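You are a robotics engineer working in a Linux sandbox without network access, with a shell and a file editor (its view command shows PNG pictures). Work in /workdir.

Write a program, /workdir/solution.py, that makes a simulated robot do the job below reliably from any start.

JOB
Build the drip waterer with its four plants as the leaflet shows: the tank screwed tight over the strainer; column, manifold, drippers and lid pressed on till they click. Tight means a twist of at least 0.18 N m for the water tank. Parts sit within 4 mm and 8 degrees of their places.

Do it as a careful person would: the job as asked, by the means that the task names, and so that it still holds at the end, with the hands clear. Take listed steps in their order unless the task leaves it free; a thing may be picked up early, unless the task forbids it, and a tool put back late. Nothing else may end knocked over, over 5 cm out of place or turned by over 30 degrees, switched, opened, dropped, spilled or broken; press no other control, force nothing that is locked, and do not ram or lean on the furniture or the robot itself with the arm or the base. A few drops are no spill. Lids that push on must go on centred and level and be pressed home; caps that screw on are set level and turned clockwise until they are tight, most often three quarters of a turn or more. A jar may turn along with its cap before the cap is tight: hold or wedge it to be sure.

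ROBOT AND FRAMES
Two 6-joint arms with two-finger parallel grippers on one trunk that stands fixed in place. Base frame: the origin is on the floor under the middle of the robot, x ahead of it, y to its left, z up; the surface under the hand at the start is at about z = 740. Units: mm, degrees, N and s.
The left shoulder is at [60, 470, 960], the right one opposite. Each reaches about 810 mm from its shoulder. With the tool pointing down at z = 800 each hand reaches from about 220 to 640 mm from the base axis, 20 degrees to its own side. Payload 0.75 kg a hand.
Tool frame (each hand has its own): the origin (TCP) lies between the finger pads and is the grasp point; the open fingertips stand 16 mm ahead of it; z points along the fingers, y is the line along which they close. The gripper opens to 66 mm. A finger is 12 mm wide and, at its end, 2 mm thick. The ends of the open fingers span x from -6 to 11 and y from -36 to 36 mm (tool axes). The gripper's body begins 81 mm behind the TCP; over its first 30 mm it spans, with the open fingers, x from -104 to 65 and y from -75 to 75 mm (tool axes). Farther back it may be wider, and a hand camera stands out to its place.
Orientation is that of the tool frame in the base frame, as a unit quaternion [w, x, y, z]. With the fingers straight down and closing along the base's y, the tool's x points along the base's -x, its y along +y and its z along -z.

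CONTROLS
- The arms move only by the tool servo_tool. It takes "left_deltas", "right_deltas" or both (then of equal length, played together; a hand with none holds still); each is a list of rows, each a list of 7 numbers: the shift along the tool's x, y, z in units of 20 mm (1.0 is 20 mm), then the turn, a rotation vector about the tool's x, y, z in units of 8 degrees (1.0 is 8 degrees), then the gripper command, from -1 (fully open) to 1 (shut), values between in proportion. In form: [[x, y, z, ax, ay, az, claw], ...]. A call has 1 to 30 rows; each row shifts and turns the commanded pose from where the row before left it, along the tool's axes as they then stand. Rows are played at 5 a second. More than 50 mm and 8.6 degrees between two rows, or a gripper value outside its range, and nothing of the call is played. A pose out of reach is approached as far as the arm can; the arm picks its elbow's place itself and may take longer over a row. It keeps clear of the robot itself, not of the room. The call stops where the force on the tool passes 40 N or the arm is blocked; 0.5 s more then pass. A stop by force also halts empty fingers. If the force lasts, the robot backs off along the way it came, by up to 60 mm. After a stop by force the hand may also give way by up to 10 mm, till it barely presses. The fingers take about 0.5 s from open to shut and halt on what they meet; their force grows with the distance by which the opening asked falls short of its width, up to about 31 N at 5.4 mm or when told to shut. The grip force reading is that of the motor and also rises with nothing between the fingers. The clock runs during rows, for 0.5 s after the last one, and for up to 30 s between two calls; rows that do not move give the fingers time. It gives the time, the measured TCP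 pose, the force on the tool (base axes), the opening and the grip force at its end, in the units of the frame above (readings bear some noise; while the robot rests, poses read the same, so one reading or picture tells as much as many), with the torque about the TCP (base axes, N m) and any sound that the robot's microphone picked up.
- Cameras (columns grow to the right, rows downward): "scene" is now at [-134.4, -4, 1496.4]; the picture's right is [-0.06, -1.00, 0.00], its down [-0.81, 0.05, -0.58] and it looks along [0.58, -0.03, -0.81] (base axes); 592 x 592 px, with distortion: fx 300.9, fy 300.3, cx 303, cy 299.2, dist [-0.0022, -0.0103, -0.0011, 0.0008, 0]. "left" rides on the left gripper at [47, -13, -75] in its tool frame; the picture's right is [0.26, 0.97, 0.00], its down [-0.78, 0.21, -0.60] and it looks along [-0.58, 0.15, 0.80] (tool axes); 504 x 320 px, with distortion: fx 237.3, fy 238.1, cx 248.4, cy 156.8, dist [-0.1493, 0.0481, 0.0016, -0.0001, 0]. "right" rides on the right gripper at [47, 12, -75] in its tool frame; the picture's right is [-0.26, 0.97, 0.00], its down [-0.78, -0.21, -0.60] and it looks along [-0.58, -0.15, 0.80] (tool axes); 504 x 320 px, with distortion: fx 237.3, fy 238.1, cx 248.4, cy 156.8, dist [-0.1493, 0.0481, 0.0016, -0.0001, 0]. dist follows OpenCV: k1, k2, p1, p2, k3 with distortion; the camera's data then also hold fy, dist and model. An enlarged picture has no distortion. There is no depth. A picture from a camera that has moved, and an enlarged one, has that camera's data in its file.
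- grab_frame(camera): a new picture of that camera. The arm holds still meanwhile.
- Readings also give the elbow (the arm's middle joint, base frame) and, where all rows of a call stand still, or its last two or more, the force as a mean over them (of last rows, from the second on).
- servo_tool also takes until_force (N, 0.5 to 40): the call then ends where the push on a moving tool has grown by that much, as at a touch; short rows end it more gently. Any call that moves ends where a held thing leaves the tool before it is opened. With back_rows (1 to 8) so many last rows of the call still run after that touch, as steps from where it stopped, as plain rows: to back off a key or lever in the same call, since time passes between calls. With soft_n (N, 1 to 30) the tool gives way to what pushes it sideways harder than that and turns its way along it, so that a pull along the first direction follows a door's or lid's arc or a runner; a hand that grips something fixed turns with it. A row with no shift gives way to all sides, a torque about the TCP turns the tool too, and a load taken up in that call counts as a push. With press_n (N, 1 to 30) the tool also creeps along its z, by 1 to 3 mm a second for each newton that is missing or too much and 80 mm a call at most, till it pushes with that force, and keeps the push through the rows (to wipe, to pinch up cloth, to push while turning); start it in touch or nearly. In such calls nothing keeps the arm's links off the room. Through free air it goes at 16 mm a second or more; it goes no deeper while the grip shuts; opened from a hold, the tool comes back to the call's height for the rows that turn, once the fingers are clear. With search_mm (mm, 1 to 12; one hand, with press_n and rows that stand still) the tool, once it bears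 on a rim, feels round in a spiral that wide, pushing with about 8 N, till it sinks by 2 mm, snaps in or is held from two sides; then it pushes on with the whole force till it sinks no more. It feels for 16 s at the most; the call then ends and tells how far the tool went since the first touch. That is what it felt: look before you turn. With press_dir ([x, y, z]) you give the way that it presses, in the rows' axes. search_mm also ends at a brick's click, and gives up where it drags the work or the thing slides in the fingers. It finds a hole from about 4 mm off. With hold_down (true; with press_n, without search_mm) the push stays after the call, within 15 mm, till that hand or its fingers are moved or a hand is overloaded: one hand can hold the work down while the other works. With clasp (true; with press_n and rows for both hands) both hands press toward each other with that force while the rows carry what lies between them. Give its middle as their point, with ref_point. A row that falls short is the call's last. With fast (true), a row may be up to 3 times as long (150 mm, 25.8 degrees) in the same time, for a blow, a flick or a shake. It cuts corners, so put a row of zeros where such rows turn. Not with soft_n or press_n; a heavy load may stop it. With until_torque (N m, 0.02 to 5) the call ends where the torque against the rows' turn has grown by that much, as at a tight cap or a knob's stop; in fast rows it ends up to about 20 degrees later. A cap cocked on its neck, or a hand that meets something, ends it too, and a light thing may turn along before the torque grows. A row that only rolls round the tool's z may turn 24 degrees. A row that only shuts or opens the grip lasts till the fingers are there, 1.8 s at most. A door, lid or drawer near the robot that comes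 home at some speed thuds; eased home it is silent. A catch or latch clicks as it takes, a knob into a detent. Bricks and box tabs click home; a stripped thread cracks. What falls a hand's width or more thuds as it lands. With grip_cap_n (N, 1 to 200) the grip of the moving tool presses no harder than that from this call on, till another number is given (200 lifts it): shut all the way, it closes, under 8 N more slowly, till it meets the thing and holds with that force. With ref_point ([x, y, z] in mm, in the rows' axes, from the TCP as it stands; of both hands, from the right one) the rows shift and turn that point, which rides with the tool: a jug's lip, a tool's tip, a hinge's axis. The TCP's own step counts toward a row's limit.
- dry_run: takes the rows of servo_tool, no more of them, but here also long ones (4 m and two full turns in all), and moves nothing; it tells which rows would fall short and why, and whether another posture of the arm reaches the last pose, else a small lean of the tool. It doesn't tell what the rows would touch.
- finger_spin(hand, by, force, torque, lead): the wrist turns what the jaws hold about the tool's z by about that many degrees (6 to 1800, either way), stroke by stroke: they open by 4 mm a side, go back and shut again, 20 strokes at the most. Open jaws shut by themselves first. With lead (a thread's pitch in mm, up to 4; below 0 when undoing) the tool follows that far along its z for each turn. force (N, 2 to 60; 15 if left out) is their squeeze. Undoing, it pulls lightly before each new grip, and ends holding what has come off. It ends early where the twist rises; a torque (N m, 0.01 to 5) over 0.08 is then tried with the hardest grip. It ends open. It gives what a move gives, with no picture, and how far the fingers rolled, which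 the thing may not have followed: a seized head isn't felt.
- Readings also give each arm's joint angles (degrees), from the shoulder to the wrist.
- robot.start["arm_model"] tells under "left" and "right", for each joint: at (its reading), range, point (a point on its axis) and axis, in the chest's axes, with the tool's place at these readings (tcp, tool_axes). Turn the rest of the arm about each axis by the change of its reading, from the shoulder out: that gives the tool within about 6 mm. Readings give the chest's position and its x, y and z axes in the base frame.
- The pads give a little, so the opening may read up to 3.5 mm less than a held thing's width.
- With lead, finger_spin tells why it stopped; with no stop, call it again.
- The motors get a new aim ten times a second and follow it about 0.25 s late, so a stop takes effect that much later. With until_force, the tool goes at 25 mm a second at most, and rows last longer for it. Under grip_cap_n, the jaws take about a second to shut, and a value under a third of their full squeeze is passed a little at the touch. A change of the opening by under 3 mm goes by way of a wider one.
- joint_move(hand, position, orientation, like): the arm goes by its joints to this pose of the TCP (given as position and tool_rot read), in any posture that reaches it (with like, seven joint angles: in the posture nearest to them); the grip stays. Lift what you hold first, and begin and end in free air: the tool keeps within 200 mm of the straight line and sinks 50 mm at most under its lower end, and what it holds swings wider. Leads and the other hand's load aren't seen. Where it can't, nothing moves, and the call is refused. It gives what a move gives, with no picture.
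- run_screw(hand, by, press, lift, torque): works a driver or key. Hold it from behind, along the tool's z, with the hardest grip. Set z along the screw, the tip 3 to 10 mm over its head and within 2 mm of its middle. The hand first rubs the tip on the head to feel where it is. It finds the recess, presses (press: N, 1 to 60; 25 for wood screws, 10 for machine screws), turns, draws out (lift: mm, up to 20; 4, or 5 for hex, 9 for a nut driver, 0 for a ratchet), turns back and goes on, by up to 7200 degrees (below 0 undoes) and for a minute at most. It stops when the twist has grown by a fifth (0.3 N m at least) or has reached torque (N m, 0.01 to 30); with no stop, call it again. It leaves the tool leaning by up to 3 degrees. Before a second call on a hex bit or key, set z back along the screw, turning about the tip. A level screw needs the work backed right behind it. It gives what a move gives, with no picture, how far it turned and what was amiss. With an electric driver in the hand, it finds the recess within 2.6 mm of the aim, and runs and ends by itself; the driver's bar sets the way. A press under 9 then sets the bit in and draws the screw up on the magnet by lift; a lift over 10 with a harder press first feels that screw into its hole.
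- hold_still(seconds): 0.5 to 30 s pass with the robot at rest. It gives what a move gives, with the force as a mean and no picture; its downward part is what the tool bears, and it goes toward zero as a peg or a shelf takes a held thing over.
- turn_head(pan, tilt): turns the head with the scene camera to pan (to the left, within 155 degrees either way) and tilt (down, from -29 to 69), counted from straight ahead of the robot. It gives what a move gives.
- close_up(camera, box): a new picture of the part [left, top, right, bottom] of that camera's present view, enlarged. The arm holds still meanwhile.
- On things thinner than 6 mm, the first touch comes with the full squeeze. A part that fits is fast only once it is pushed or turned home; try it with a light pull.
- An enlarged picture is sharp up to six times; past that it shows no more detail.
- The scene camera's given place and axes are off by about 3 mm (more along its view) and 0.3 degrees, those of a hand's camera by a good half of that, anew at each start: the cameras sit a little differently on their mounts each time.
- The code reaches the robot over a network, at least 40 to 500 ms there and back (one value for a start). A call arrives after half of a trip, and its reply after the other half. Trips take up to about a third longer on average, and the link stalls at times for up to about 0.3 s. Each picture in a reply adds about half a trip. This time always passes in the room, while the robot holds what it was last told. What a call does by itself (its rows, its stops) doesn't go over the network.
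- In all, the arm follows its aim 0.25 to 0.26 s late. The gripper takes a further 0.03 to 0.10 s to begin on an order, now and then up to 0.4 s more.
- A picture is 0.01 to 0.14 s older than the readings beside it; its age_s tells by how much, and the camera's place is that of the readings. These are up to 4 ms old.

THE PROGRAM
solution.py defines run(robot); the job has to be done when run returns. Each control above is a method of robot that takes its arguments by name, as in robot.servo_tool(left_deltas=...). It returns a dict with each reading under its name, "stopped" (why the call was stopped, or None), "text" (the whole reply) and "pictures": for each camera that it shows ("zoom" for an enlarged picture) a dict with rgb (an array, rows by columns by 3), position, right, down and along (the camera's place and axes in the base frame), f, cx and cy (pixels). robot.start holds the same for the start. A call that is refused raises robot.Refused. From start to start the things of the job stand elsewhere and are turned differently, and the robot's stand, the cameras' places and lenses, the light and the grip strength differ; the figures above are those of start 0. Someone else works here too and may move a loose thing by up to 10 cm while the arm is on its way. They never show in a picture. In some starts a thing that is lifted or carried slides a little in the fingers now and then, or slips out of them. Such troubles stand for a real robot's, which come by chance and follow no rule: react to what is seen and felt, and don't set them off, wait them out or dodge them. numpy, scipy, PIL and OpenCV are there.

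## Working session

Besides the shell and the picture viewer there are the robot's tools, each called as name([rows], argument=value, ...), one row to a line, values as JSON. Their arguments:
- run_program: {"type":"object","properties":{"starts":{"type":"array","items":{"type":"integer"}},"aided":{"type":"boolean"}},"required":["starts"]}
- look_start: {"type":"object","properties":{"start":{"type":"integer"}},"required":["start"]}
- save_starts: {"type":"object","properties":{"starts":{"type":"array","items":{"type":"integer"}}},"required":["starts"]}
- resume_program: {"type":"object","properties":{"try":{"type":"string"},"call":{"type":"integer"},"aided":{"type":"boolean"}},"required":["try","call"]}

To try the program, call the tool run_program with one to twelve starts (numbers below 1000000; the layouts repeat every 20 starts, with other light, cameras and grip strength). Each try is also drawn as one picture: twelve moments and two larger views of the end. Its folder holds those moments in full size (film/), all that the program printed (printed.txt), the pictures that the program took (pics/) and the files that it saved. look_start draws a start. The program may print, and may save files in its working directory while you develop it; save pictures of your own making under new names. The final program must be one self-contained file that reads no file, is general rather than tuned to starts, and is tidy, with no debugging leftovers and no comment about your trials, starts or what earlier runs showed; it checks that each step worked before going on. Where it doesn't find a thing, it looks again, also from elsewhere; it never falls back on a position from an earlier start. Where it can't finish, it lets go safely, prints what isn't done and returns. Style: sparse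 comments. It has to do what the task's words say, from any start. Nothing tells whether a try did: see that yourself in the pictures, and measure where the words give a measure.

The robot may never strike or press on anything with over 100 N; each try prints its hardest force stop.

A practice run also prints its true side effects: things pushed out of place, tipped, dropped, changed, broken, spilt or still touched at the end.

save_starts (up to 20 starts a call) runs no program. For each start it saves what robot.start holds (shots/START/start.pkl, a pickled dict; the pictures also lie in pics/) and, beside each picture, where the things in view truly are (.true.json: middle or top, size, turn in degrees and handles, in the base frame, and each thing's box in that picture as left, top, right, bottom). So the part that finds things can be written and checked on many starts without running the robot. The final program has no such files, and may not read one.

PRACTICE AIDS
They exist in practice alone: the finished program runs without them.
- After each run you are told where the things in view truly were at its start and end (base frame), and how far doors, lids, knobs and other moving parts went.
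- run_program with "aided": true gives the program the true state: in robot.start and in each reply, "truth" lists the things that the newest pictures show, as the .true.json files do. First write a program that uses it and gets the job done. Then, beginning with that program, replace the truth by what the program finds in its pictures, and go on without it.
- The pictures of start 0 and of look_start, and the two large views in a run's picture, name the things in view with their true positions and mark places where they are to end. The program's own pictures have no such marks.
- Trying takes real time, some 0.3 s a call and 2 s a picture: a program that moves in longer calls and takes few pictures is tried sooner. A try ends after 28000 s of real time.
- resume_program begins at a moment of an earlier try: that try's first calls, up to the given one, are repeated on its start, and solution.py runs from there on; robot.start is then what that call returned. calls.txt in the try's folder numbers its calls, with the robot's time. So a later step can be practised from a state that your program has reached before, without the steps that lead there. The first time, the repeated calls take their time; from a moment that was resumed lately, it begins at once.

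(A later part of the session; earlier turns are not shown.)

View /workdir/v/all1.png

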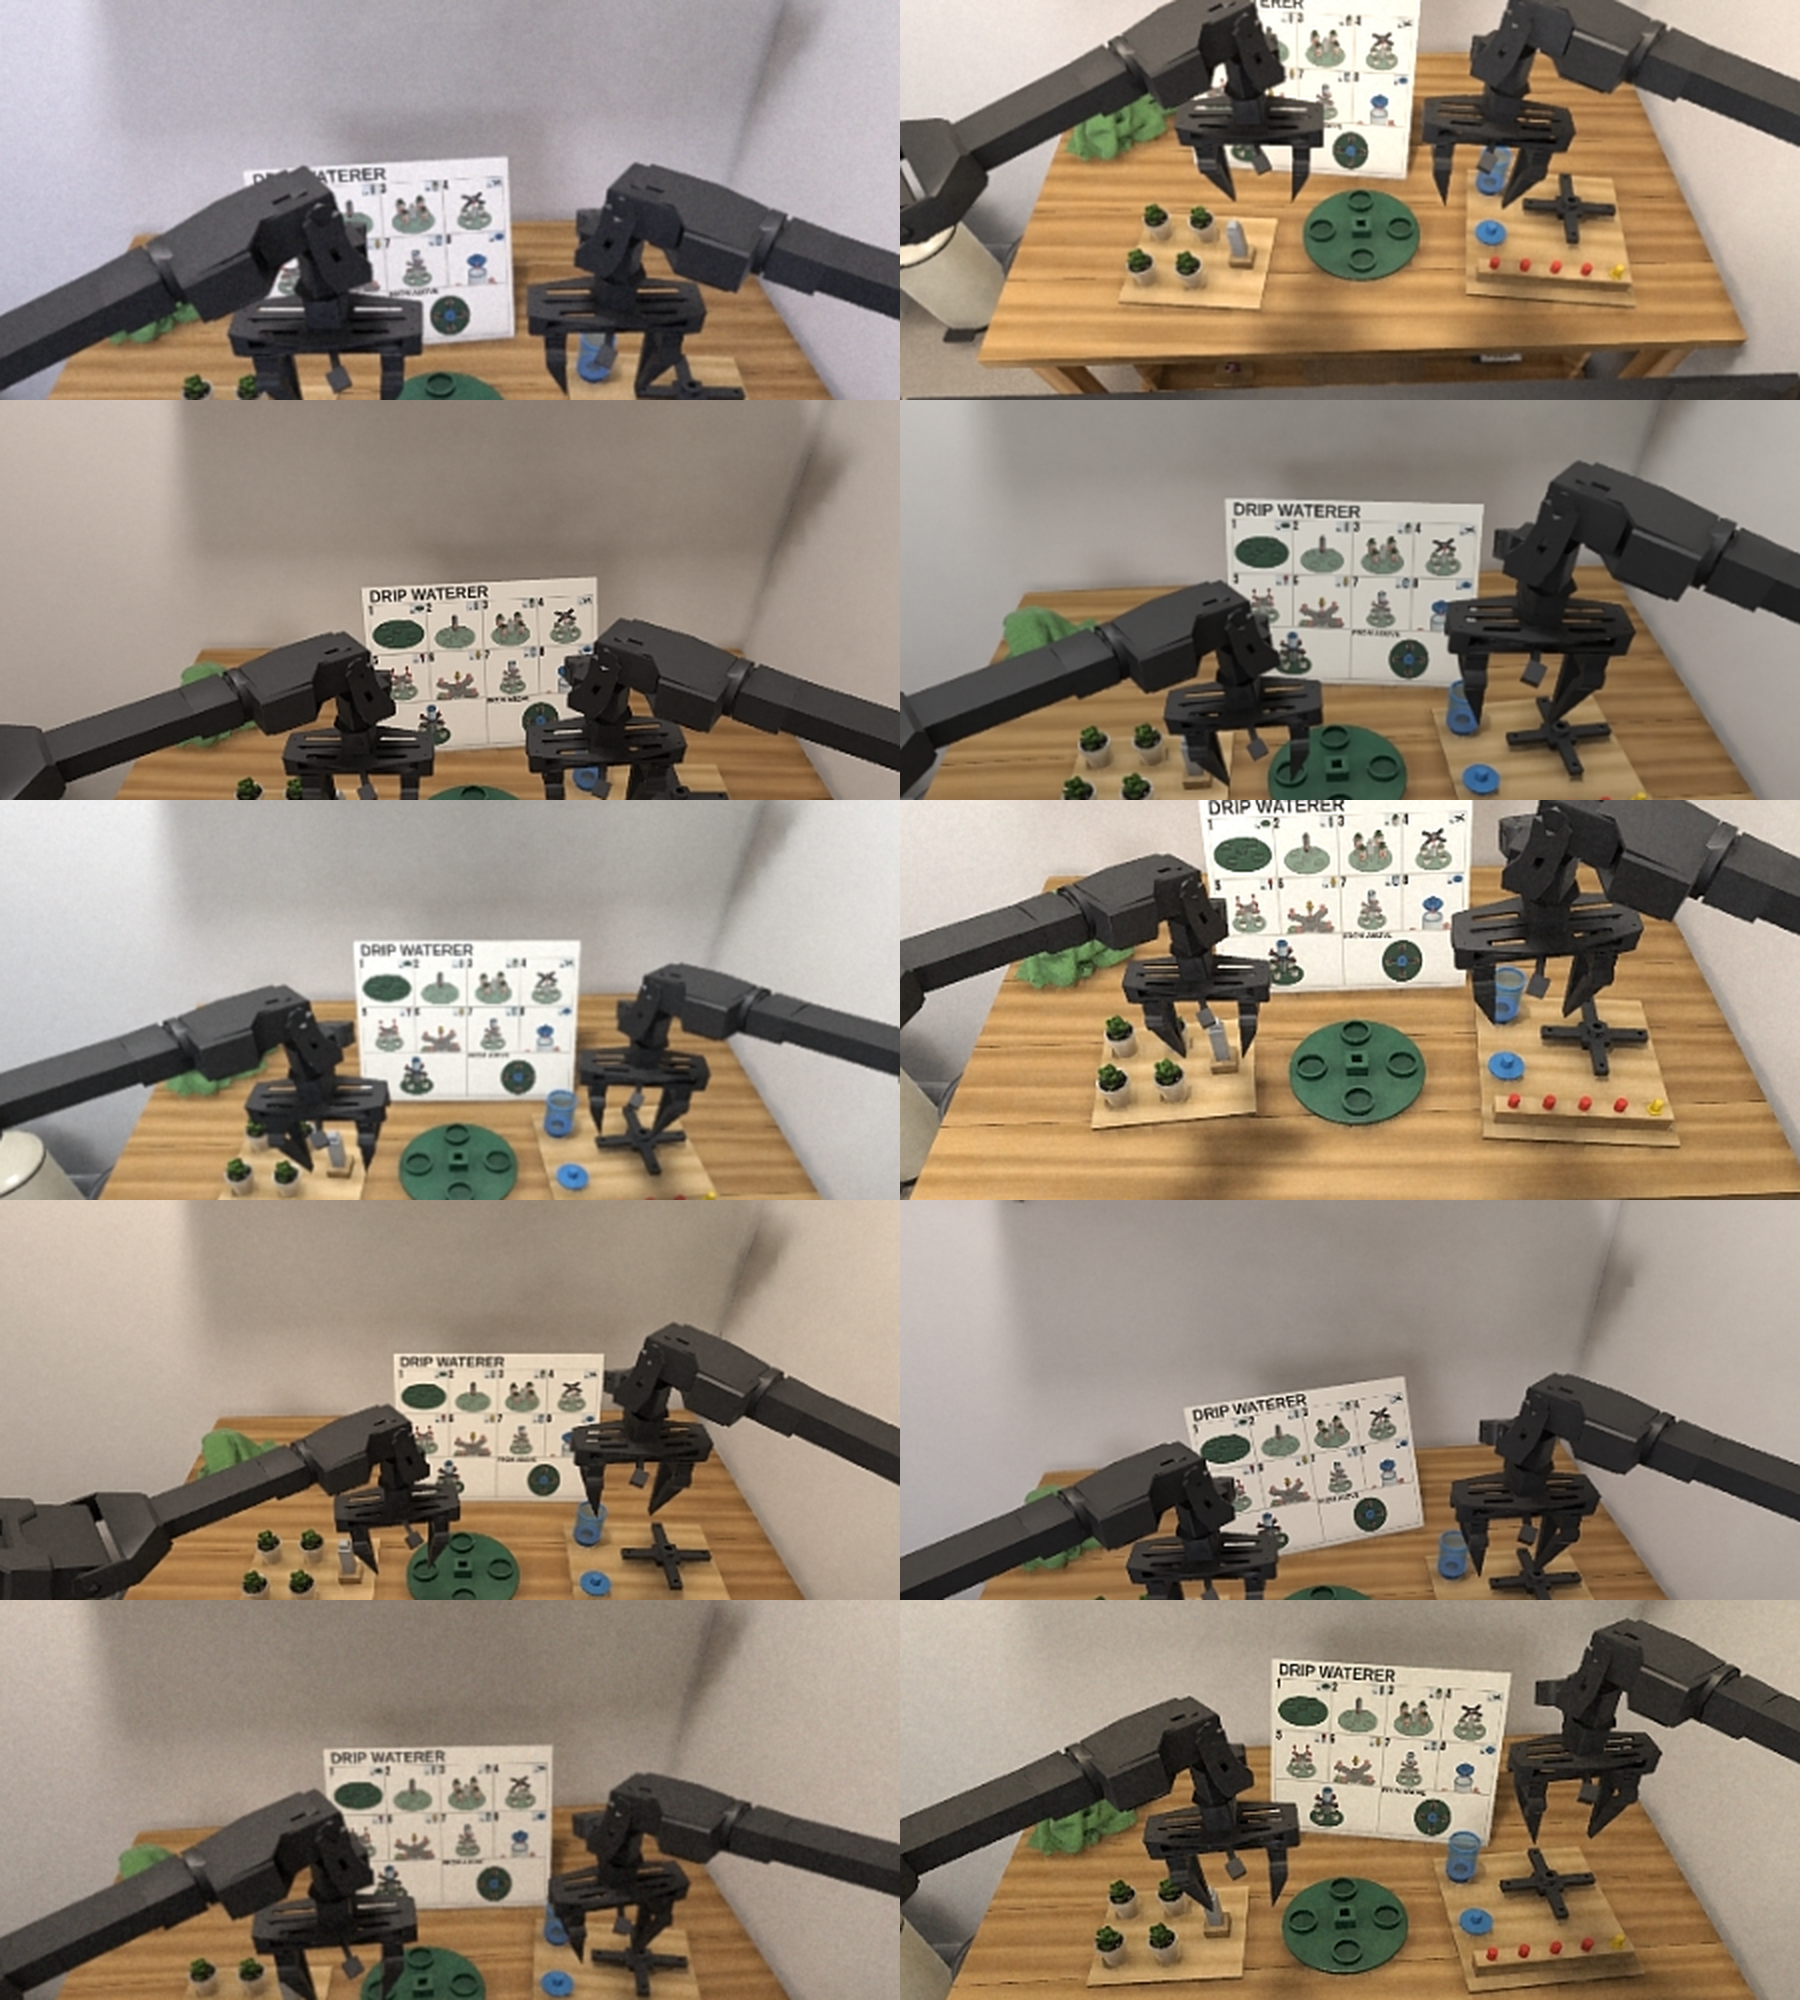

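```bash
cd /workdir; python3 -c "
import json,pickle
for s in range(20):
    T={}
    for c in ['scene','left','right']:
        for t in json.load(open(f'shots/{s}/pics/000_{c}.true.json'))['things']:
            T[(t['name'],tuple(t['centre']))]=t
    d=pickle.load(open(f'shots/{s}/start.pkl','rb'))
    print('==',s,d['left_position'],d['right_position'],d['head pan, tilt'],d['pictures']['scene']['position'],d['pictures']['scene']['f'],d['pictures']['left']['f'])
    for k in sorted(T):
        t=T[k]; print('  ',t['name'],t['centre'],t['size'],t['yaw'],t['foot_top_z'])
"; python3 -c "import numpy,scipy,cv2,PIL;print(numpy.__version__,scipy.__version__,cv2.__version__,PIL.__version__)"; python3 -c "import matplotlib"; python3 -c "import mujoco"; which gcc
```

```text
== 0 [272.1, 101.1, 1070.1] [367.2, -249.8, 1022.0] [-3.2, 54.4] [-134.4   -4.  1496.4] 300.9 237.3
   cross manifold [558.0, -348.0, 768.0] [164.0, 164.0, 38.0] -84.0 [749.0, 787.0]
   potted jade plant [479.0, 347.0, 783.0] [46.0, 46.0, 68.0] -89.0 [749.0, 817.0]
   potted jade plant [480.0, 267.0, 783.0] [46.0, 46.0, 68.0] -89.0 [749.0, 817.0]
   potted jade plant [579.0, 348.0, 783.0] [46.0, 46.0, 68.0] -89.0 [749.0, 817.0]
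   potted jade plant [580.0, 268.0, 783.0] [46.0, 46.0, 68.0] -89.0 [749.0, 817.0]
   red dripper [390.0, -225.0, 772.0] [16.0, 16.0, 42.0] -84.0 [751.0, 793.0]
   red dripper [395.0, -275.0, 772.0] [16.0, 16.0, 42.0] -84.0 [751.0, 793.0]
   red dripper [400.0, -324.0, 772.0] [16.0, 16.0, 42.0] -84.0 [751.0, 793.0]
   red dripper [405.0, -374.0, 772.0] [16.0, 16.0, 42.0] -84.0 [751.0, 793.0]
   square column [531.0, 192.0, 797.0] [22.0, 22.0, 92.0] -89.0 [751.0, 843.0]
   tank lid [479.0, -216.0, 763.0] [55.0, 55.0, 28.0] -84.0 [749.0, 777.0]
   water tank [599.0, -203.0, 789.0] [54.0, 54.0, 80.0] -84.0 [749.0, 829.0]
   waterer base [525.0, -15.0, 757.0] [212.0, 212.0, 34.0] -90.0 [740.0, 774.0]
   waterer parts board [510.0, -313.0, 758.0] [280.0, 300.0, 37.0] -84.0 [740.0, 777.0]
   waterer pot board [530.0, 267.0, 754.0] [240.0, 200.0, 29.0] -89.0 [740.0, 769.0]
   yellow strainer [411.0, -424.0, 778.0] [21.0, 21.0, 37.0] -84.0 [760.0, 796.0]
== 1 [279.9, 75.5, 1071.5] [300.6, -187.2, 1079.2] [-4.3, 58.5] [-138.8   -5.  1491.4] 282.8 237.3
   cross manifold [571.0, -391.0, 768.0] [164.0, 164.0, 38.0] -90.0 [749.0, 787.0]
   potted jade plant [483.0, 270.0, 783.0] [46.0, 46.0, 68.0] -93.0 [749.0, 817.0]
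   potted jade plant [488.0, 349.0, 783.0] [46.0, 46.0, 68.0] -93.0 [749.0, 817.0]
   potted jade plant [583.0, 264.0, 783.0] [46.0, 46.0, 68.0] -93.0 [749.0, 817.0]
   potted jade plant [588.0, 344.0, 783.0] [46.0, 46.0, 68.0] -93.0 [749.0, 817.0]
   red dripper [416.0, -401.0, 772.0] [16.0, 16.0, 42.0] -90.0 [751.0, 793.0]
   red dripper [416.0, -351.0, 772.0] [16.0, 16.0, 42.0] -90.0 [751.0, 793.0]
   red dripper [416.0, -301.0, 772.0] [16.0, 16.0, 42.0] -90.0 [751.0, 793.0]
   red dripper [416.0, -251.0, 772.0] [16.0, 16.0, 42.0] -90.0 [751.0, 793.0]
   square column [529.0, 192.0, 797.0] [22.0, 22.0, 92.0] -93.0 [751.0, 843.0]
   tank lid [506.0, -251.0, 763.0] [55.0, 55.0, 28.0] -90.0 [749.0, 777.0]
   water tank [626.0, -251.0, 789.0] [54.0, 54.0, 80.0] -90.0 [749.0, 829.0]
   waterer base [525.0, -15.0, 757.0] [212.0, 212.0, 34.0] -90.0 [740.0, 774.0]
   waterer parts board [526.0, -351.0, 758.0] [280.0, 300.0, 37.0] -90.0 [740.0, 777.0]
   waterer pot board [533.0, 267.0, 754.0] [240.0, 200.0, 29.0] -93.0 [740.0, 769.0]
   yellow strainer [416.0, -451.0, 778.0] [21.0, 21.0, 37.0] -90.0 [760.0, 796.0]
== 2 [334.3, 115.7, 985.7] [354.9, -220.7, 1040.5] [-2.3, 50.1] [-130.2   -3.  1502. ] 275.9 237.3
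   cross manifold [541.0, -394.0, 768.0] [164.0, 164.0, 38.0] -97.0 [749.0, 787.0]
   potted jade plant [475.0, 270.0, 783.0] [46.0, 46.0, 68.0] -90.0 [749.0, 817.0]
   potted jade plant [475.0, 350.0, 783.0] [46.0, 46.0, 68.0] -90.0 [749.0, 817.0]
   potted jade plant [575.0, 270.0, 783.0] [46.0, 46.0, 68.0] -90.0 [749.0, 817.0]
   potted jade plant [575.0, 350.0, 783.0] [46.0, 46.0, 68.0] -90.0 [749.0, 817.0]
   red dripper [386.0, -385.0, 772.0] [16.0, 16.0, 42.0] -97.0 [751.0, 793.0]
   red dripper [392.0, -335.0, 772.0] [16.0, 16.0, 42.0] -97.0 [751.0, 793.0]
   red dripper [398.0, -286.0, 772.0] [16.0, 16.0, 42.0] -97.0 [751.0, 793.0]
   red dripper [404.0, -236.0, 772.0] [16.0, 16.0, 42.0] -97.0 [751.0, 793.0]
   square column [525.0, 195.0, 797.0] [22.0, 22.0, 92.0] -90.0 [751.0, 843.0]
   tank lid [494.0, -247.0, 763.0] [55.0, 55.0, 28.0] -97.0 [749.0, 777.0]
   water tank [613.0, -262.0, 789.0] [54.0, 54.0, 80.0] -97.0 [749.0, 829.0]
   waterer base [525.0, -15.0, 757.0] [212.0, 212.0, 34.0] -90.0 [740.0, 774.0]
   waterer parts board [501.0, -349.0, 758.0] [280.0, 300.0, 37.0] -97.0 [740.0, 777.0]
   waterer pot board [525.0, 270.0, 754.0] [240.0, 200.0, 29.0] -90.0 [740.0, 769.0]
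   yellow strainer [380.0, -435.0, 778.0] [21.0, 21.0, 37.0] -97.0 [760.0, 796.0]
== 3 [335.7, 112.7, 1012.0] [424.9, -308.6, 1056.1] [-2.8, 49.3] [-129.4   -3.8 1503.2] 309.6 237.3
   cross manifold [578.0, -388.0, 768.0] [164.0, 164.0, 38.0] -87.0 [749.0, 787.0]
   potted jade plant [461.0, 346.0, 783.0] [46.0, 46.0, 68.0] -87.0 [749.0, 817.0]
   potted jade plant [465.0, 266.0, 783.0] [46.0, 46.0, 68.0] -87.0 [749.0, 817.0]
   potted jade plant [561.0, 351.0, 783.0] [46.0, 46.0, 68.0] -87.0 [749.0, 817.0]
   potted jade plant [565.0, 271.0, 783.0] [46.0, 46.0, 68.0] -87.0 [749.0, 817.0]
   red dripper [417.0, -255.0, 772.0] [16.0, 16.0, 42.0] -87.0 [751.0, 793.0]
   red dripper [420.0, -305.0, 772.0] [16.0, 16.0, 42.0] -87.0 [751.0, 793.0]
   red dripper [422.0, -354.0, 772.0] [16.0, 16.0, 42.0] -87.0 [751.0, 793.0]
   red dripper [424.0, -404.0, 772.0] [16.0, 16.0, 42.0] -87.0 [751.0, 793.0]
   square column [519.0, 194.0, 797.0] [22.0, 22.0, 92.0] -87.0 [751.0, 843.0]
   tank lid [507.0, -251.0, 763.0] [55.0, 55.0, 28.0] -87.0 [749.0, 777.0]
   water tank [627.0, -245.0, 789.0] [54.0, 54.0, 80.0] -87.0 [749.0, 829.0]
   waterer base [525.0, -15.0, 757.0] [212.0, 212.0, 34.0] -90.0 [740.0, 774.0]
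   waterer parts board [532.0, -350.0, 758.0] [280.0, 300.0, 37.0] -87.0 [740.0, 777.0]
   waterer pot board [515.0, 269.0, 754.0] [240.0, 200.0, 29.0] -87.0 [740.0, 769.0]
   yellow strainer [426.0, -454.0, 778.0] [21.0, 21.0, 37.0] -87.0 [760.0, 796.0]
== 4 [330.0, 128.6, 1021.4] [351.8, -227.3, 1051.5] [1.2, 41.1] [-122.7    1.7 1514.7] 267.9 237.3
   cross manifold [558.0, -362.0, 768.0] [164.0, 164.0, 38.0] -90.0 [749.0, 787.0]
   potted jade plant [467.0, 352.0, 783.0] [46.0, 46.0, 68.0] -89.0 [749.0, 817.0]
   potted jade plant [468.0, 272.0, 783.0] [46.0, 46.0, 68.0] -89.0 [749.0, 817.0]
   potted jade plant [567.0, 353.0, 783.0] [46.0, 46.0, 68.0] -89.0 [749.0, 817.0]
   potted jade plant [568.0, 273.0, 783.0] [46.0, 46.0, 68.0] -89.0 [749.0, 817.0]
   red dripper [403.0, -372.0, 772.0] [16.0, 16.0, 42.0] -90.0 [751.0, 793.0]
   red dripper [403.0, -322.0, 772.0] [16.0, 16.0, 42.0] -90.0 [751.0, 793.0]
   red dripper [403.0, -272.0, 772.0] [16.0, 16.0, 42.0] -90.0 [751.0, 793.0]
   red dripper [403.0, -222.0, 772.0] [16.0, 16.0, 42.0] -90.0 [751.0, 793.0]
   square column [519.0, 197.0, 797.0] [22.0, 22.0, 92.0] -89.0 [751.0, 843.0]
   tank lid [493.0, -222.0, 763.0] [55.0, 55.0, 28.0] -90.0 [749.0, 777.0]
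   water tank [613.0, -222.0, 789.0] [54.0, 54.0, 80.0] -90.0 [749.0, 829.0]
   waterer base [525.0, -15.0, 757.0] [212.0, 212.0, 34.0] -90.0 [740.0, 774.0]
   waterer parts board [513.0, -322.0, 758.0] [280.0, 300.0, 37.0] -90.0 [740.0, 777.0]
   waterer pot board [518.0, 272.0, 754.0] [240.0, 200.0, 29.0] -89.0 [740.0, 769.0]
   yellow strainer [403.0, -422.0, 778.0] [21.0, 21.0, 37.0] -90.0 [760.0, 796.0]
== 5 [284.7, 55.5, 1069.0] [304.6, -181.0, 1074.8] [0.7, 59.5] [-1.3980e+02  9.0000e-01  1.4902e+03] 279.0 237.3
   cross manifold [569.0, -378.0, 768.0] [164.0, 164.0, 38.0] -84.0 [749.0, 787.0]
   potted jade plant [467.0, 344.0, 783.0] [46.0, 46.0, 68.0] -88.0 [749.0, 817.0]
   potted jade plant [470.0, 264.0, 783.0] [46.0, 46.0, 68.0] -88.0 [749.0, 817.0]
   potted jade plant [567.0, 348.0, 783.0] [46.0, 46.0, 68.0] -88.0 [749.0, 817.0]
   potted jade plant [570.0, 268.0, 783.0] [46.0, 46.0, 68.0] -88.0 [749.0, 817.0]
   red dripper [399.0, -255.0, 772.0] [16.0, 16.0, 42.0] -84.0 [751.0, 793.0]
   red dripper [405.0, -305.0, 772.0] [16.0, 16.0, 42.0] -84.0 [751.0, 793.0]
   red dripper [410.0, -355.0, 772.0] [16.0, 16.0, 42.0] -84.0 [751.0, 793.0]
   red dripper [416.0, -404.0, 772.0] [16.0, 16.0, 42.0] -84.0 [751.0, 793.0]
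   square column [523.0, 191.0, 797.0] [22.0, 22.0, 92.0] -88.0 [751.0, 843.0]
   tank lid [489.0, -246.0, 763.0] [55.0, 55.0, 28.0] -84.0 [749.0, 777.0]
   water tank [608.0, -233.0, 789.0] [54.0, 54.0, 80.0] -84.0 [749.0, 829.0]
   waterer base [525.0, -15.0, 757.0] [212.0, 212.0, 34.0] -90.0 [740.0, 774.0]
   waterer parts board [520.0, -343.0, 758.0] [280.0, 300.0, 37.0] -84.0 [740.0, 777.0]
   yellow strainer [421.0, -454.0, 778.0] [21.0, 21.0, 37.0] -84.0 [760.0, 796.0]
== 6 [341.6, 93.4, 1023.5] [315.6, -160.3, 1053.6] [-2.3, 52.2] [-132.2   -2.9 1499.3] 307.1 237.3
   cross manifold [576.0, -358.0, 768.0] [164.0, 164.0, 38.0] -89.0 [749.0, 787.0]
   potted jade plant [434.0, 274.0, 783.0] [46.0, 46.0, 68.0] -92.0 [749.0, 817.0]
   potted jade plant [437.0, 353.0, 783.0] [46.0, 46.0, 68.0] -92.0 [749.0, 817.0]
   potted jade plant [534.0, 270.0, 783.0] [46.0, 46.0, 68.0] -92.0 [749.0, 817.0]
   potted jade plant [537.0, 350.0, 783.0] [46.0, 46.0, 68.0] -92.0 [749.0, 817.0]
   red dripper [419.0, -270.0, 772.0] [16.0, 16.0, 42.0] -89.0 [751.0, 793.0]
   red dripper [419.0, -220.0, 772.0] [16.0, 16.0, 42.0] -89.0 [751.0, 793.0]
   red dripper [420.0, -320.0, 772.0] [16.0, 16.0, 42.0] -89.0 [751.0, 793.0]
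   red dripper [421.0, -370.0, 772.0] [16.0, 16.0, 42.0] -89.0 [751.0, 793.0]
   square column [482.0, 197.0, 797.0] [22.0, 22.0, 92.0] -92.0 [751.0, 843.0]
   tank lid [509.0, -218.0, 763.0] [55.0, 55.0, 28.0] -89.0 [749.0, 777.0]
   water tank [629.0, -217.0, 789.0] [54.0, 54.0, 80.0] -89.0 [749.0, 829.0]
   waterer base [525.0, -15.0, 757.0] [212.0, 212.0, 34.0] -90.0 [740.0, 774.0]
   waterer parts board [530.0, -318.0, 758.0] [280.0, 300.0, 37.0] -89.0 [740.0, 777.0]
   waterer pot board [484.0, 272.0, 754.0] [240.0, 200.0, 29.0] -92.0 [740.0, 769.0]
   yellow strainer [421.0, -420.0, 778.0] [21.0, 21.0, 37.0] -89.0 [760.0, 796.0]
== 7 [283.2, 62.9, 1062.6] [368.0, -197.9, 984.7] [-2.4, 41.9] [-123.4   -3.6 1513.5] 315.7 237.3
   cross manifold [551.0, -374.0, 768.0] [164.0, 164.0, 38.0] -101.0 [749.0, 787.0]
   potted jade plant [478.0, 266.0, 783.0] [46.0, 46.0, 68.0] -91.0 [749.0, 817.0]
   potted jade plant [480.0, 346.0, 783.0] [46.0, 46.0, 68.0] -91.0 [749.0, 817.0]
   potted jade plant [578.0, 264.0, 783.0] [46.0, 46.0, 68.0] -91.0 [749.0, 817.0]
   potted jade plant [580.0, 344.0, 783.0] [46.0, 46.0, 68.0] -91.0 [749.0, 817.0]
   red dripper [397.0, -354.0, 772.0] [16.0, 16.0, 42.0] -101.0 [751.0, 793.0]
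   red dripper [406.0, -305.0, 772.0] [16.0, 16.0, 42.0] -101.0 [751.0, 793.0]
   red dripper [416.0, -256.0, 772.0] [16.0, 16.0, 42.0] -101.0 [751.0, 793.0]
   red dripper [425.0, -207.0, 772.0] [16.0, 16.0, 42.0] -101.0 [751.0, 793.0]
   square column [526.0, 190.0, 797.0] [22.0, 22.0, 92.0] -91.0 [751.0, 843.0]
   tank lid [514.0, -224.0, 763.0] [55.0, 55.0, 28.0] -101.0 [749.0, 777.0]
   water tank [632.0, -247.0, 789.0] [54.0, 54.0, 80.0] -101.0 [749.0, 829.0]
   waterer base [525.0, -15.0, 757.0] [212.0, 212.0, 34.0] -90.0 [740.0, 774.0]
   waterer parts board [514.0, -326.0, 758.0] [280.0, 300.0, 37.0] -101.0 [740.0, 777.0]
   waterer pot board [528.0, 265.0, 754.0] [240.0, 200.0, 29.0] -91.0 [740.0, 769.0]
   yellow strainer [387.0, -404.0, 778.0] [21.0, 21.0, 37.0] -101.0 [760.0, 796.0]
== 8 [280.2, 74.7, 1066.8] [317.6, -157.0, 1078.3] [2.8, 39.8] [-122.     4.3 1516.5] 265.2 237.3
   cross manifold [556.0, -375.0, 768.0] [164.0, 164.0, 38.0] -94.0 [749.0, 787.0]
   potted jade plant [454.0, 274.0, 783.0] [46.0, 46.0, 68.0] -94.0 [749.0, 817.0]
   potted jade plant [460.0, 354.0, 783.0] [46.0, 46.0, 68.0] -94.0 [749.0, 817.0]
   potted jade plant [554.0, 267.0, 783.0] [46.0, 46.0, 68.0] -94.0 [749.0, 817.0]
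   potted jade plant [560.0, 347.0, 783.0] [46.0, 46.0, 68.0] -94.0 [749.0, 817.0]
   red dripper [400.0, -374.0, 772.0] [16.0, 16.0, 42.0] -94.0 [751.0, 793.0]
   red dripper [404.0, -324.0, 772.0] [16.0, 16.0, 42.0] -94.0 [751.0, 793.0]
   red dripper [407.0, -274.0, 772.0] [16.0, 16.0, 42.0] -94.0 [751.0, 793.0]
   red dripper [411.0, -224.0, 772.0] [16.0, 16.0, 42.0] -94.0 [751.0, 793.0]
   square column [499.0, 196.0, 797.0] [22.0, 22.0, 92.0] -94.0 [751.0, 843.0]
   tank lid [500.0, -231.0, 763.0] [55.0, 55.0, 28.0] -94.0 [749.0, 777.0]
   water tank [620.0, -239.0, 789.0] [54.0, 54.0, 80.0] -94.0 [749.0, 829.0]
   waterer base [525.0, -15.0, 757.0] [212.0, 212.0, 34.0] -90.0 [740.0, 774.0]
   waterer parts board [514.0, -332.0, 758.0] [280.0, 300.0, 37.0] -94.0 [740.0, 777.0]
   waterer pot board [504.0, 270.0, 754.0] [240.0, 200.0, 29.0] -94.0 [740.0, 769.0]
   yellow strainer [397.0, -424.0, 778.0] [21.0, 21.0, 37.0] -94.0 [760.0, 796.0]
== 9 [336.1, 113.2, 1033.9] [318.3, -154.6, 1045.2] [-4.9, 41.0] [-122.9   -7.1 1514.9] 318.4 237.3
   cross manifold [541.0, -394.0, 768.0] [164.0, 164.0, 38.0] -106.0 [749.0, 787.0]
   potted jade plant [434.0, 343.0, 783.0] [46.0, 46.0, 68.0] -85.0 [749.0, 817.0]
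   potted jade plant [442.0, 264.0, 783.0] [46.0, 46.0, 68.0] -85.0 [749.0, 817.0]
   potted jade plant [534.0, 353.0, 783.0] [46.0, 46.0, 68.0] -85.0 [749.0, 817.0]
   potted jade plant [541.0, 273.0, 783.0] [46.0, 46.0, 68.0] -85.0 [749.0, 817.0]
   red dripper [389.0, -359.0, 772.0] [16.0, 16.0, 42.0] -106.0 [751.0, 793.0]
   red dripper [403.0, -311.0, 772.0] [16.0, 16.0, 42.0] -106.0 [751.0, 793.0]
   red dripper [417.0, -263.0, 772.0] [16.0, 16.0, 42.0] -106.0 [751.0, 793.0]
   red dripper [432.0, -215.0, 772.0] [16.0, 16.0, 42.0] -106.0 [751.0, 793.0]
   square column [498.0, 194.0, 797.0] [22.0, 22.0, 92.0] -85.0 [751.0, 843.0]
   tank lid [518.0, -241.0, 763.0] [55.0, 55.0, 28.0] -106.0 [749.0, 777.0]
   water tank [633.0, -275.0, 789.0] [54.0, 54.0, 80.0] -106.0 [749.0, 829.0]
   waterer base [525.0, -15.0, 757.0] [212.0, 212.0, 34.0] -90.0 [740.0, 774.0]
   waterer parts board [509.0, -342.0, 758.0] [280.0, 300.0, 37.0] -106.0 [740.0, 777.0]
   waterer pot board [491.0, 268.0, 754.0] [240.0, 200.0, 29.0] -85.0 [740.0, 769.0]
   yellow strainer [375.0, -407.0, 778.0] [21.0, 21.0, 37.0] -106.0 [760.0, 796.0]
== 10 [279.9, 77.3, 1072.8] [312.1, -167.8, 1053.6] [-3.9, 42.4] [-123.9   -5.7 1512.7] 328.6 237.3
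   cross manifold [543.0, -394.0, 768.0] [164.0, 164.0, 38.0] -96.0 [749.0, 787.0]
   potted jade plant [470.0, 273.0, 783.0] [46.0, 46.0, 68.0] -93.0 [749.0, 817.0]
   potted jade plant [475.0, 353.0, 783.0] [46.0, 46.0, 68.0] -93.0 [749.0, 817.0]
   potted jade plant [570.0, 267.0, 783.0] [46.0, 46.0, 68.0] -93.0 [749.0, 817.0]
   potted jade plant [575.0, 347.0, 783.0] [46.0, 46.0, 68.0] -93.0 [749.0, 817.0]
   red dripper [388.0, -389.0, 772.0] [16.0, 16.0, 42.0] -96.0 [751.0, 793.0]
   red dripper [393.0, -339.0, 772.0] [16.0, 16.0, 42.0] -96.0 [751.0, 793.0]
   red dripper [398.0, -289.0, 772.0] [16.0, 16.0, 42.0] -96.0 [751.0, 793.0]
   red dripper [403.0, -239.0, 772.0] [16.0, 16.0, 42.0] -96.0 [751.0, 793.0]
   square column [515.0, 195.0, 797.0] [22.0, 22.0, 92.0] -93.0 [751.0, 843.0]
   tank lid [492.0, -248.0, 763.0] [55.0, 55.0, 28.0] -96.0 [749.0, 777.0]
   water tank [612.0, -261.0, 789.0] [54.0, 54.0, 80.0] -96.0 [749.0, 829.0]
   waterer base [525.0, -15.0, 757.0] [212.0, 212.0, 34.0] -90.0 [740.0, 774.0]
   waterer parts board [502.0, -350.0, 758.0] [280.0, 300.0, 37.0] -96.0 [740.0, 777.0]
   waterer pot board [520.0, 270.0, 754.0] [240.0, 200.0, 29.0] -93.0 [740.0, 769.0]
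   yellow strainer [382.0, -438.0, 778.0] [21.0, 21.0, 37.0] -96.0 [760.0, 796.0]
== 11 [338.7, 103.5, 1038.9] [321.7, -149.1, 1043.7] [-1.9, 59.1] [-138.9   -2.2 1489.8] 272.6 237.3
   cross manifold [555.0, -392.0, 768.0] [164.0, 164.0, 38.0] -97.0 [749.0, 787.0]
   potted jade plant [426.0, 272.0, 783.0] [46.0, 46.0, 68.0] -96.0 [749.0, 817.0]
   potted jade plant [434.0, 351.0, 783.0] [46.0, 46.0, 68.0] -96.0 [749.0, 817.0]
   potted jade plant [525.0, 262.0, 783.0] [46.0, 46.0, 68.0] -96.0 [749.0, 817.0]
   potted jade plant [533.0, 341.0, 783.0] [46.0, 46.0, 68.0] -96.0 [749.0, 817.0]
   red dripper [400.0, -382.0, 772.0] [16.0, 16.0, 42.0] -97.0 [751.0, 793.0]
   red dripper [407.0, -333.0, 772.0] [16.0, 16.0, 42.0] -97.0 [751.0, 793.0]
   red dripper [413.0, -283.0, 772.0] [16.0, 16.0, 42.0] -97.0 [751.0, 793.0]
   red dripper [419.0, -234.0, 772.0] [16.0, 16.0, 42.0] -97.0 [751.0, 793.0]
   square column [468.0, 192.0, 797.0] [22.0, 22.0, 92.0] -96.0 [751.0, 843.0]
   tank lid [509.0, -245.0, 763.0] [55.0, 55.0, 28.0] -97.0 [749.0, 777.0]
   water tank [628.0, -260.0, 789.0] [54.0, 54.0, 80.0] -97.0 [749.0, 829.0]
   waterer base [525.0, -15.0, 757.0] [212.0, 212.0, 34.0] -90.0 [740.0, 774.0]
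   waterer parts board [516.0, -347.0, 758.0] [280.0, 300.0, 37.0] -97.0 [740.0, 777.0]
   waterer pot board [476.0, 267.0, 754.0] [240.0, 200.0, 29.0] -96.0 [740.0, 769.0]
   yellow strainer [394.0, -432.0, 778.0] [21.0, 21.0, 37.0] -97.0 [760.0, 796.0]
== 12 [338.2, 104.6, 1001.5] [325.1, -140.1, 1025.6] [0.1, 40.9] [-1.226e+02  2.000e-01  1.515e+03] 307.6 237.3
   cross manifold [581.0, -353.0, 768.0] [164.0, 164.0, 38.0] -90.0 [749.0, 787.0]
   potted jade plant [475.0, 270.0, 783.0] [46.0, 46.0, 68.0] -90.0 [749.0, 817.0]
   potted jade plant [475.0, 350.0, 783.0] [46.0, 46.0, 68.0] -90.0 [749.0, 817.0]
   potted jade plant [575.0, 270.0, 783.0] [46.0, 46.0, 68.0] -90.0 [749.0, 817.0]
   potted jade plant [575.0, 350.0, 783.0] [46.0, 46.0, 68.0] -90.0 [749.0, 817.0]
   red dripper [426.0, -362.0, 772.0] [16.0, 16.0, 42.0] -90.0 [751.0, 793.0]
   red dripper [426.0, -312.0, 772.0] [16.0, 16.0, 42.0] -90.0 [751.0, 793.0]
   red dripper [426.0, -262.0, 772.0] [16.0, 16.0, 42.0] -90.0 [751.0, 793.0]
   red dripper [427.0, -212.0, 772.0] [16.0, 16.0, 42.0] -90.0 [751.0, 793.0]
   square column [525.0, 195.0, 797.0] [22.0, 22.0, 92.0] -90.0 [751.0, 843.0]
   tank lid [517.0, -212.0, 763.0] [55.0, 55.0, 28.0] -90.0 [749.0, 777.0]
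   water tank [637.0, -213.0, 789.0] [54.0, 54.0, 80.0] -90.0 [749.0, 829.0]
   waterer base [525.0, -15.0, 757.0] [212.0, 212.0, 34.0] -90.0 [740.0, 774.0]
   waterer parts board [536.0, -313.0, 758.0] [280.0, 300.0, 37.0] -90.0 [740.0, 777.0]
   waterer pot board [525.0, 270.0, 754.0] [240.0, 200.0, 29.0] -90.0 [740.0, 769.0]
   yellow strainer [425.0, -412.0, 778.0] [21.0, 21.0, 37.0] -90.0 [760.0, 796.0]
== 13 [345.8, 75.6, 977.6] [303.5, -182.9, 1084.9] [-5.0, 46.3] [-127.1   -6.9 1507.1] 326.2 237.3
   cross manifold [561.0, -364.0, 768.0] [164.0, 164.0, 38.0] -87.0 [749.0, 787.0]
   potted jade plant [484.0, 269.0, 783.0] [46.0, 46.0, 68.0] -91.0 [749.0, 817.0]
   potted jade plant [485.0, 349.0, 783.0] [46.0, 46.0, 68.0] -91.0 [749.0, 817.0]
   potted jade plant [584.0, 268.0, 783.0] [46.0, 46.0, 68.0] -91.0 [749.0, 817.0]
   potted jade plant [585.0, 348.0, 783.0] [46.0, 46.0, 68.0] -91.0 [749.0, 817.0]
   red dripper [399.0, -232.0, 772.0] [16.0, 16.0, 42.0] -87.0 [751.0, 793.0]
   red dripper [402.0, -282.0, 772.0] [16.0, 16.0, 42.0] -87.0 [751.0, 793.0]
   red dripper [404.0, -332.0, 772.0] [16.0, 16.0, 42.0] -87.0 [751.0, 793.0]
   red dripper [407.0, -382.0, 772.0] [16.0, 16.0, 42.0] -87.0 [751.0, 793.0]
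   square column [533.0, 193.0, 797.0] [22.0, 22.0, 92.0] -91.0 [751.0, 843.0]
   tank lid [489.0, -228.0, 763.0] [55.0, 55.0, 28.0] -87.0 [749.0, 777.0]
   water tank [609.0, -222.0, 789.0] [54.0, 54.0, 80.0] -87.0 [749.0, 829.0]
   waterer base [525.0, -15.0, 757.0] [212.0, 212.0, 34.0] -90.0 [740.0, 774.0]
   waterer parts board [514.0, -327.0, 758.0] [280.0, 300.0, 37.0] -87.0 [740.0, 777.0]
   waterer pot board [534.0, 268.0, 754.0] [240.0, 200.0, 29.0] -91.0 [740.0, 769.0]
   yellow strainer [409.0, -432.0, 778.0] [21.0, 21.0, 37.0] -87.0 [760.0, 796.0]
== 14 [325.8, 138.9, 1005.9] [385.7, -233.6, 982.2] [-2.7, 46.6] [-127.    -3.8 1506.8] 280.3 237.3
   cross manifold [557.0, -347.0, 768.0] [164.0, 164.0, 38.0] -87.0 [749.0, 787.0]
   potted jade plant [482.0, 271.0, 783.0] [46.0, 46.0, 68.0] -96.0 [749.0, 817.0]
   potted jade plant [490.0, 351.0, 783.0] [46.0, 46.0, 68.0] -96.0 [749.0, 817.0]
   potted jade plant [581.0, 261.0, 783.0] [46.0, 46.0, 68.0] -96.0 [749.0, 817.0]
   potted jade plant [590.0, 340.0, 783.0] [46.0, 46.0, 68.0] -96.0 [749.0, 817.0]
   red dripper [394.0, -216.0, 772.0] [16.0, 16.0, 42.0] -87.0 [751.0, 793.0]
   red dripper [397.0, -266.0, 772.0] [16.0, 16.0, 42.0] -87.0 [751.0, 793.0]
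   red dripper [400.0, -316.0, 772.0] [16.0, 16.0, 42.0] -87.0 [751.0, 793.0]
   red dripper [403.0, -366.0, 772.0] [16.0, 16.0, 42.0] -87.0 [751.0, 793.0]
   square column [524.0, 191.0, 797.0] [22.0, 22.0, 92.0] -96.0 [751.0, 843.0]
   tank lid [484.0, -211.0, 763.0] [55.0, 55.0, 28.0] -87.0 [749.0, 777.0]
   water tank [604.0, -204.0, 789.0] [54.0, 54.0, 80.0] -87.0 [749.0, 829.0]
   waterer base [525.0, -15.0, 757.0] [212.0, 212.0, 34.0] -90.0 [740.0, 774.0]
   waterer parts board [510.0, -309.0, 758.0] [280.0, 300.0, 37.0] -87.0 [740.0, 777.0]
   waterer pot board [532.0, 266.0, 754.0] [240.0, 200.0, 29.0] -96.0 [740.0, 769.0]
   yellow strainer [406.0, -416.0, 778.0] [21.0, 21.0, 37.0] -87.0 [760.0, 796.0]
== 15 [390.4, 148.4, 953.7] [305.6, -178.3, 1076.2] [-2.3, 54.6] [-134.6   -2.9 1496.1] 317.9 237.3
   cross manifold [566.0, -390.0, 768.0] [164.0, 164.0, 38.0] -95.0 [749.0, 787.0]
   potted jade plant [480.0, 340.0, 783.0] [46.0, 46.0, 68.0] -85.0 [749.0, 817.0]
   potted jade plant [487.0, 260.0, 783.0] [46.0, 46.0, 68.0] -85.0 [749.0, 817.0]
   potted jade plant [579.0, 348.0, 783.0] [46.0, 46.0, 68.0] -85.0 [749.0, 817.0]
   potted jade plant [586.0, 269.0, 783.0] [46.0, 46.0, 68.0] -85.0 [749.0, 817.0]
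   red dripper [410.0, -385.0, 772.0] [16.0, 16.0, 42.0] -95.0 [751.0, 793.0]
   red dripper [415.0, -335.0, 772.0] [16.0, 16.0, 42.0] -95.0 [751.0, 793.0]
   red dripper [420.0, -286.0, 772.0] [16.0, 16.0, 42.0] -95.0 [751.0, 793.0]
   red dripper [424.0, -236.0, 772.0] [16.0, 16.0, 42.0] -95.0 [751.0, 793.0]
   square column [543.0, 190.0, 797.0] [22.0, 22.0, 92.0] -85.0 [751.0, 843.0]
   tank lid [514.0, -244.0, 763.0] [55.0, 55.0, 28.0] -95.0 [749.0, 777.0]
   water tank [634.0, -256.0, 789.0] [54.0, 54.0, 80.0] -95.0 [749.0, 829.0]
   waterer base [525.0, -15.0, 757.0] [212.0, 212.0, 34.0] -90.0 [740.0, 774.0]
   waterer parts board [525.0, -346.0, 758.0] [280.0, 300.0, 37.0] -95.0 [740.0, 777.0]
   waterer pot board [536.0, 264.0, 754.0] [240.0, 200.0, 29.0] -85.0 [740.0, 769.0]
   yellow strainer [406.0, -435.0, 778.0] [21.0, 21.0, 37.0] -95.0 [760.0, 796.0]
== 16 [348.0, 65.1, 981.9] [360.0, -213.4, 1066.7] [-2.1, 45.9] [-126.5   -2.9 1507.8] 265.9 237.3
   cross manifold [540.0, -398.0, 768.0] [164.0, 164.0, 38.0] -93.0 [749.0, 787.0]
   potted jade plant [472.0, 267.0, 783.0] [46.0, 46.0, 68.0] -90.0 [749.0, 817.0]
   potted jade plant [473.0, 347.0, 783.0] [46.0, 46.0, 68.0] -90.0 [749.0, 817.0]
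   potted jade plant [572.0, 266.0, 783.0] [46.0, 46.0, 68.0] -90.0 [749.0, 817.0]
   potted jade plant [573.0, 346.0, 783.0] [46.0, 46.0, 68.0] -90.0 [749.0, 817.0]
   red dripper [385.0, -399.0, 772.0] [16.0, 16.0, 42.0] -93.0 [751.0, 793.0]
   red dripper [388.0, -349.0, 772.0] [16.0, 16.0, 42.0] -93.0 [751.0, 793.0]
   red dripper [391.0, -299.0, 772.0] [16.0, 16.0, 42.0] -93.0 [751.0, 793.0]
   red dripper [393.0, -250.0, 772.0] [16.0, 16.0, 42.0] -93.0 [751.0, 793.0]
   square column [522.0, 192.0, 797.0] [22.0, 22.0, 92.0] -90.0 [751.0, 843.0]
   tank lid [483.0, -255.0, 763.0] [55.0, 55.0, 28.0] -93.0 [749.0, 777.0]
   water tank [603.0, -261.0, 789.0] [54.0, 54.0, 80.0] -93.0 [749.0, 829.0]
   waterer base [525.0, -15.0, 757.0] [212.0, 212.0, 34.0] -90.0 [740.0, 774.0]
   waterer parts board [498.0, -356.0, 758.0] [280.0, 300.0, 37.0] -93.0 [740.0, 777.0]
   waterer pot board [522.0, 267.0, 754.0] [240.0, 200.0, 29.0] -90.0 [740.0, 769.0]
   yellow strainer [382.0, -449.0, 778.0] [21.0, 21.0, 37.0] -93.0 [760.0, 796.0]
== 17 [338.5, 104.8, 1007.2] [348.2, -232.4, 1056.5] [-6.5, 40.8] [-123.1   -9.5 1515. ] 291.7 237.3
   cross manifold [581.0, -396.0, 768.0] [164.0, 164.0, 38.0] -91.0 [749.0, 787.0]
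   potted jade plant [474.0, 347.0, 783.0] [46.0, 46.0, 68.0] -89.0 [749.0, 817.0]
   potted jade plant [476.0, 267.0, 783.0] [46.0, 46.0, 68.0] -89.0 [749.0, 817.0]
   potted jade plant [574.0, 350.0, 783.0] [46.0, 46.0, 68.0] -89.0 [749.0, 817.0]
   potted jade plant [576.0, 270.0, 783.0] [46.0, 46.0, 68.0] -89.0 [749.0, 817.0]
   red dripper [426.0, -403.0, 772.0] [16.0, 16.0, 42.0] -91.0 [751.0, 793.0]
   red dripper [427.0, -353.0, 772.0] [16.0, 16.0, 42.0] -91.0 [751.0, 793.0]
   red dripper [428.0, -303.0, 772.0] [16.0, 16.0, 42.0] -91.0 [751.0, 793.0]
   red dripper [429.0, -253.0, 772.0] [16.0, 16.0, 42.0] -91.0 [751.0, 793.0]
   square column [528.0, 194.0, 797.0] [22.0, 22.0, 92.0] -89.0 [751.0, 843.0]
   tank lid [519.0, -255.0, 763.0] [55.0, 55.0, 28.0] -91.0 [749.0, 777.0]
   water tank [639.0, -257.0, 789.0] [54.0, 54.0, 80.0] -91.0 [749.0, 829.0]
   waterer base [525.0, -15.0, 757.0] [212.0, 212.0, 34.0] -90.0 [740.0, 774.0]
   waterer parts board [537.0, -355.0, 758.0] [280.0, 300.0, 37.0] -91.0 [740.0, 777.0]
   waterer pot board [526.0, 269.0, 754.0] [240.0, 200.0, 29.0] -89.0 [740.0, 769.0]
   yellow strainer [425.0, -453.0, 778.0] [21.0, 21.0, 37.0] -91.0 [760.0, 796.0]
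== 18 [283.7, 60.8, 1044.5] [346.4, -234.5, 1009.9] [-6.4, 44.4] [-125.6   -9.1 1510. ] 294.4 237.3
   cross manifold [541.0, -393.0, 768.0] [164.0, 164.0, 38.0] -103.0 [749.0, 787.0]
   potted jade plant [463.0, 273.0, 783.0] [46.0, 46.0, 68.0] -95.0 [749.0, 817.0]
   potted jade plant [470.0, 353.0, 783.0] [46.0, 46.0, 68.0] -95.0 [749.0, 817.0]
   potted jade plant [562.0, 264.0, 783.0] [46.0, 46.0, 68.0] -95.0 [749.0, 817.0]
   potted jade plant [570.0, 344.0, 783.0] [46.0, 46.0, 68.0] -95.0 [749.0, 817.0]
   red dripper [387.0, -368.0, 772.0] [16.0, 16.0, 42.0] -103.0 [751.0, 793.0]
   red dripper [399.0, -319.0, 772.0] [16.0, 16.0, 42.0] -103.0 [751.0, 793.0]
   red dripper [410.0, -270.0, 772.0] [16.0, 16.0, 42.0] -103.0 [751.0, 793.0]
   red dripper [421.0, -222.0, 772.0] [16.0, 16.0, 42.0] -103.0 [751.0, 793.0]
   square column [505.0, 194.0, 797.0] [22.0, 22.0, 92.0] -95.0 [751.0, 843.0]
   tank lid [509.0, -242.0, 763.0] [55.0, 55.0, 28.0] -103.0 [749.0, 777.0]
   water tank [626.0, -269.0, 789.0] [54.0, 54.0, 80.0] -103.0 [749.0, 829.0]
   waterer base [525.0, -15.0, 757.0] [212.0, 212.0, 34.0] -90.0 [740.0, 774.0]
   waterer parts board [506.0, -344.0, 758.0] [280.0, 300.0, 37.0] -103.0 [740.0, 777.0]
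   waterer pot board [512.0, 269.0, 754.0] [240.0, 200.0, 29.0] -95.0 [740.0, 769.0]
   yellow strainer [376.0, -417.0, 778.0] [21.0, 21.0, 37.0] -103.0 [760.0, 796.0]
== 19 [338.4, 105.2, 1021.1] [384.3, -267.0, 1054.2] [-4.0, 50.3] [-130.5   -5.4 1501.6] 296.5 237.3
   cross manifold [574.0, -368.0, 768.0] [164.0, 164.0, 38.0] -87.0 [749.0, 787.0]
   potted jade plant [475.0, 270.0, 783.0] [46.0, 46.0, 68.0] -90.0 [749.0, 817.0]
   potted jade plant [475.0, 350.0, 783.0] [46.0, 46.0, 68.0] -90.0 [749.0, 817.0]
   potted jade plant [575.0, 270.0, 783.0] [46.0, 46.0, 68.0] -90.0 [749.0, 817.0]
   potted jade plant [575.0, 350.0, 783.0] [46.0, 46.0, 68.0] -90.0 [749.0, 817.0]
   red dripper [413.0, -235.0, 772.0] [16.0, 16.0, 42.0] -87.0 [751.0, 793.0]
   red dripper [415.0, -285.0, 772.0] [16.0, 16.0, 42.0] -87.0 [751.0, 793.0]
   red dripper [418.0, -335.0, 772.0] [16.0, 16.0, 42.0] -87.0 [751.0, 793.0]
   red dripper [420.0, -385.0, 772.0] [16.0, 16.0, 42.0] -87.0 [751.0, 793.0]
   square column [525.0, 195.0, 797.0] [22.0, 22.0, 92.0] -90.0 [751.0, 843.0]
   tank lid [503.0, -231.0, 763.0] [55.0, 55.0, 28.0] -87.0 [749.0, 777.0]
   water tank [623.0, -225.0, 789.0] [54.0, 54.0, 80.0] -87.0 [749.0, 829.0]
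   waterer base [525.0, -15.0, 757.0] [212.0, 212.0, 34.0] -90.0 [740.0, 774.0]
   waterer parts board [528.0, -330.0, 758.0] [280.0, 300.0, 37.0] -87.0 [740.0, 777.0]
   waterer pot board [525.0, 270.0, 754.0] [240.0, 200.0, 29.0] -90.0 [740.0, 769.0]
   yellow strainer [423.0, -435.0, 778.0] [21.0, 21.0, 37.0] -87.0 [760.0, 796.0]
2.3.5 1.16.1 4.12.0 12.3.0Traceback (most recent call last):
  File "<string>", line 1, in <module>
    import matplotlib
ModuleNotFoundError: No module named 'matplotlib'
which: no gcc in (/usr/local/sbin:/usr/local/bin:/usr/sbin:/usr/bin:/sbin:/bin)
```

```bash
cd /workdir; cat > solution.py <<'EOF'
import numpy as np, pickle
from scipy.spatial.transform import Rotation as Rot
from PIL import Image
def R_of(q): return Rot.from_quat([q[1],q[2],q[3],q[0]]).as_matrix()
def proj(p,P):
    d=np.array(P)-p['position']; z=d@p['along']
    return p['cx']+p['f']*(d@p['right'])/z, p['cy']+p['f']*(d@p['down'])/z
def run(robot):
    s=robot.start
    def rows(h,tgt,n):
        R=R_of(s[h+'_tool_rot']); d=R.T@(np.array(tgt)-s[h+'_position'])/n/20
        return [[*map(float,d),0,0,0,-1]]*n
    r=robot.servo_tool(left_deltas=rows('left',[330,480,1000],15),right_deltas=rows('right',[330,-520,1000],15))
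    print(r['text']); print(r.keys(), r['pictures'].keys())
    r=robot.turn_head(pan=0,tilt=46)
    print(r['text'],r['pictures'].keys())
    r=robot.grab_frame(camera='scene'); p=r['pictures']['scene']
    print(r['text'],r.keys())
    def cu(P,w,name):
        u,v=proj(p,P)
        r=robot.close_up(camera='scene',box=[int(u-w),int(v-w),int(u+w),int(v+w)])
        z=r['pictures']['zoom']; print(name,{k:(v if k!='rgb' else v.shape) for k,v in z.items()})
        Image.fromarray(z['rgb']).save(name+'.png')
        return r
    r=cu([740,0,860],70,'leaf'); print(r['text'],r.keys())
    for i,y in enumerate([130,45,-45,-130]):
        for j,(x,z) in enumerate([(790,930),(740,860)]):
            cu([x,y,z],22,f'leaf{j}{i}')
    cu([690,80,790],24,'leaf20');cu([690,-80,790],24,'leaf21')
    cu([525,-15,757],45,'base')
    cu([530,267,770],50,'pots')
    cu([510,-313,770],62,'parts')
    cu([558,-348,768],30,'man')
    cu([599,-203,789],18,'tank')
    cu([405,-400,780],18,'drip')
EOF
```

```text
(no output)
```

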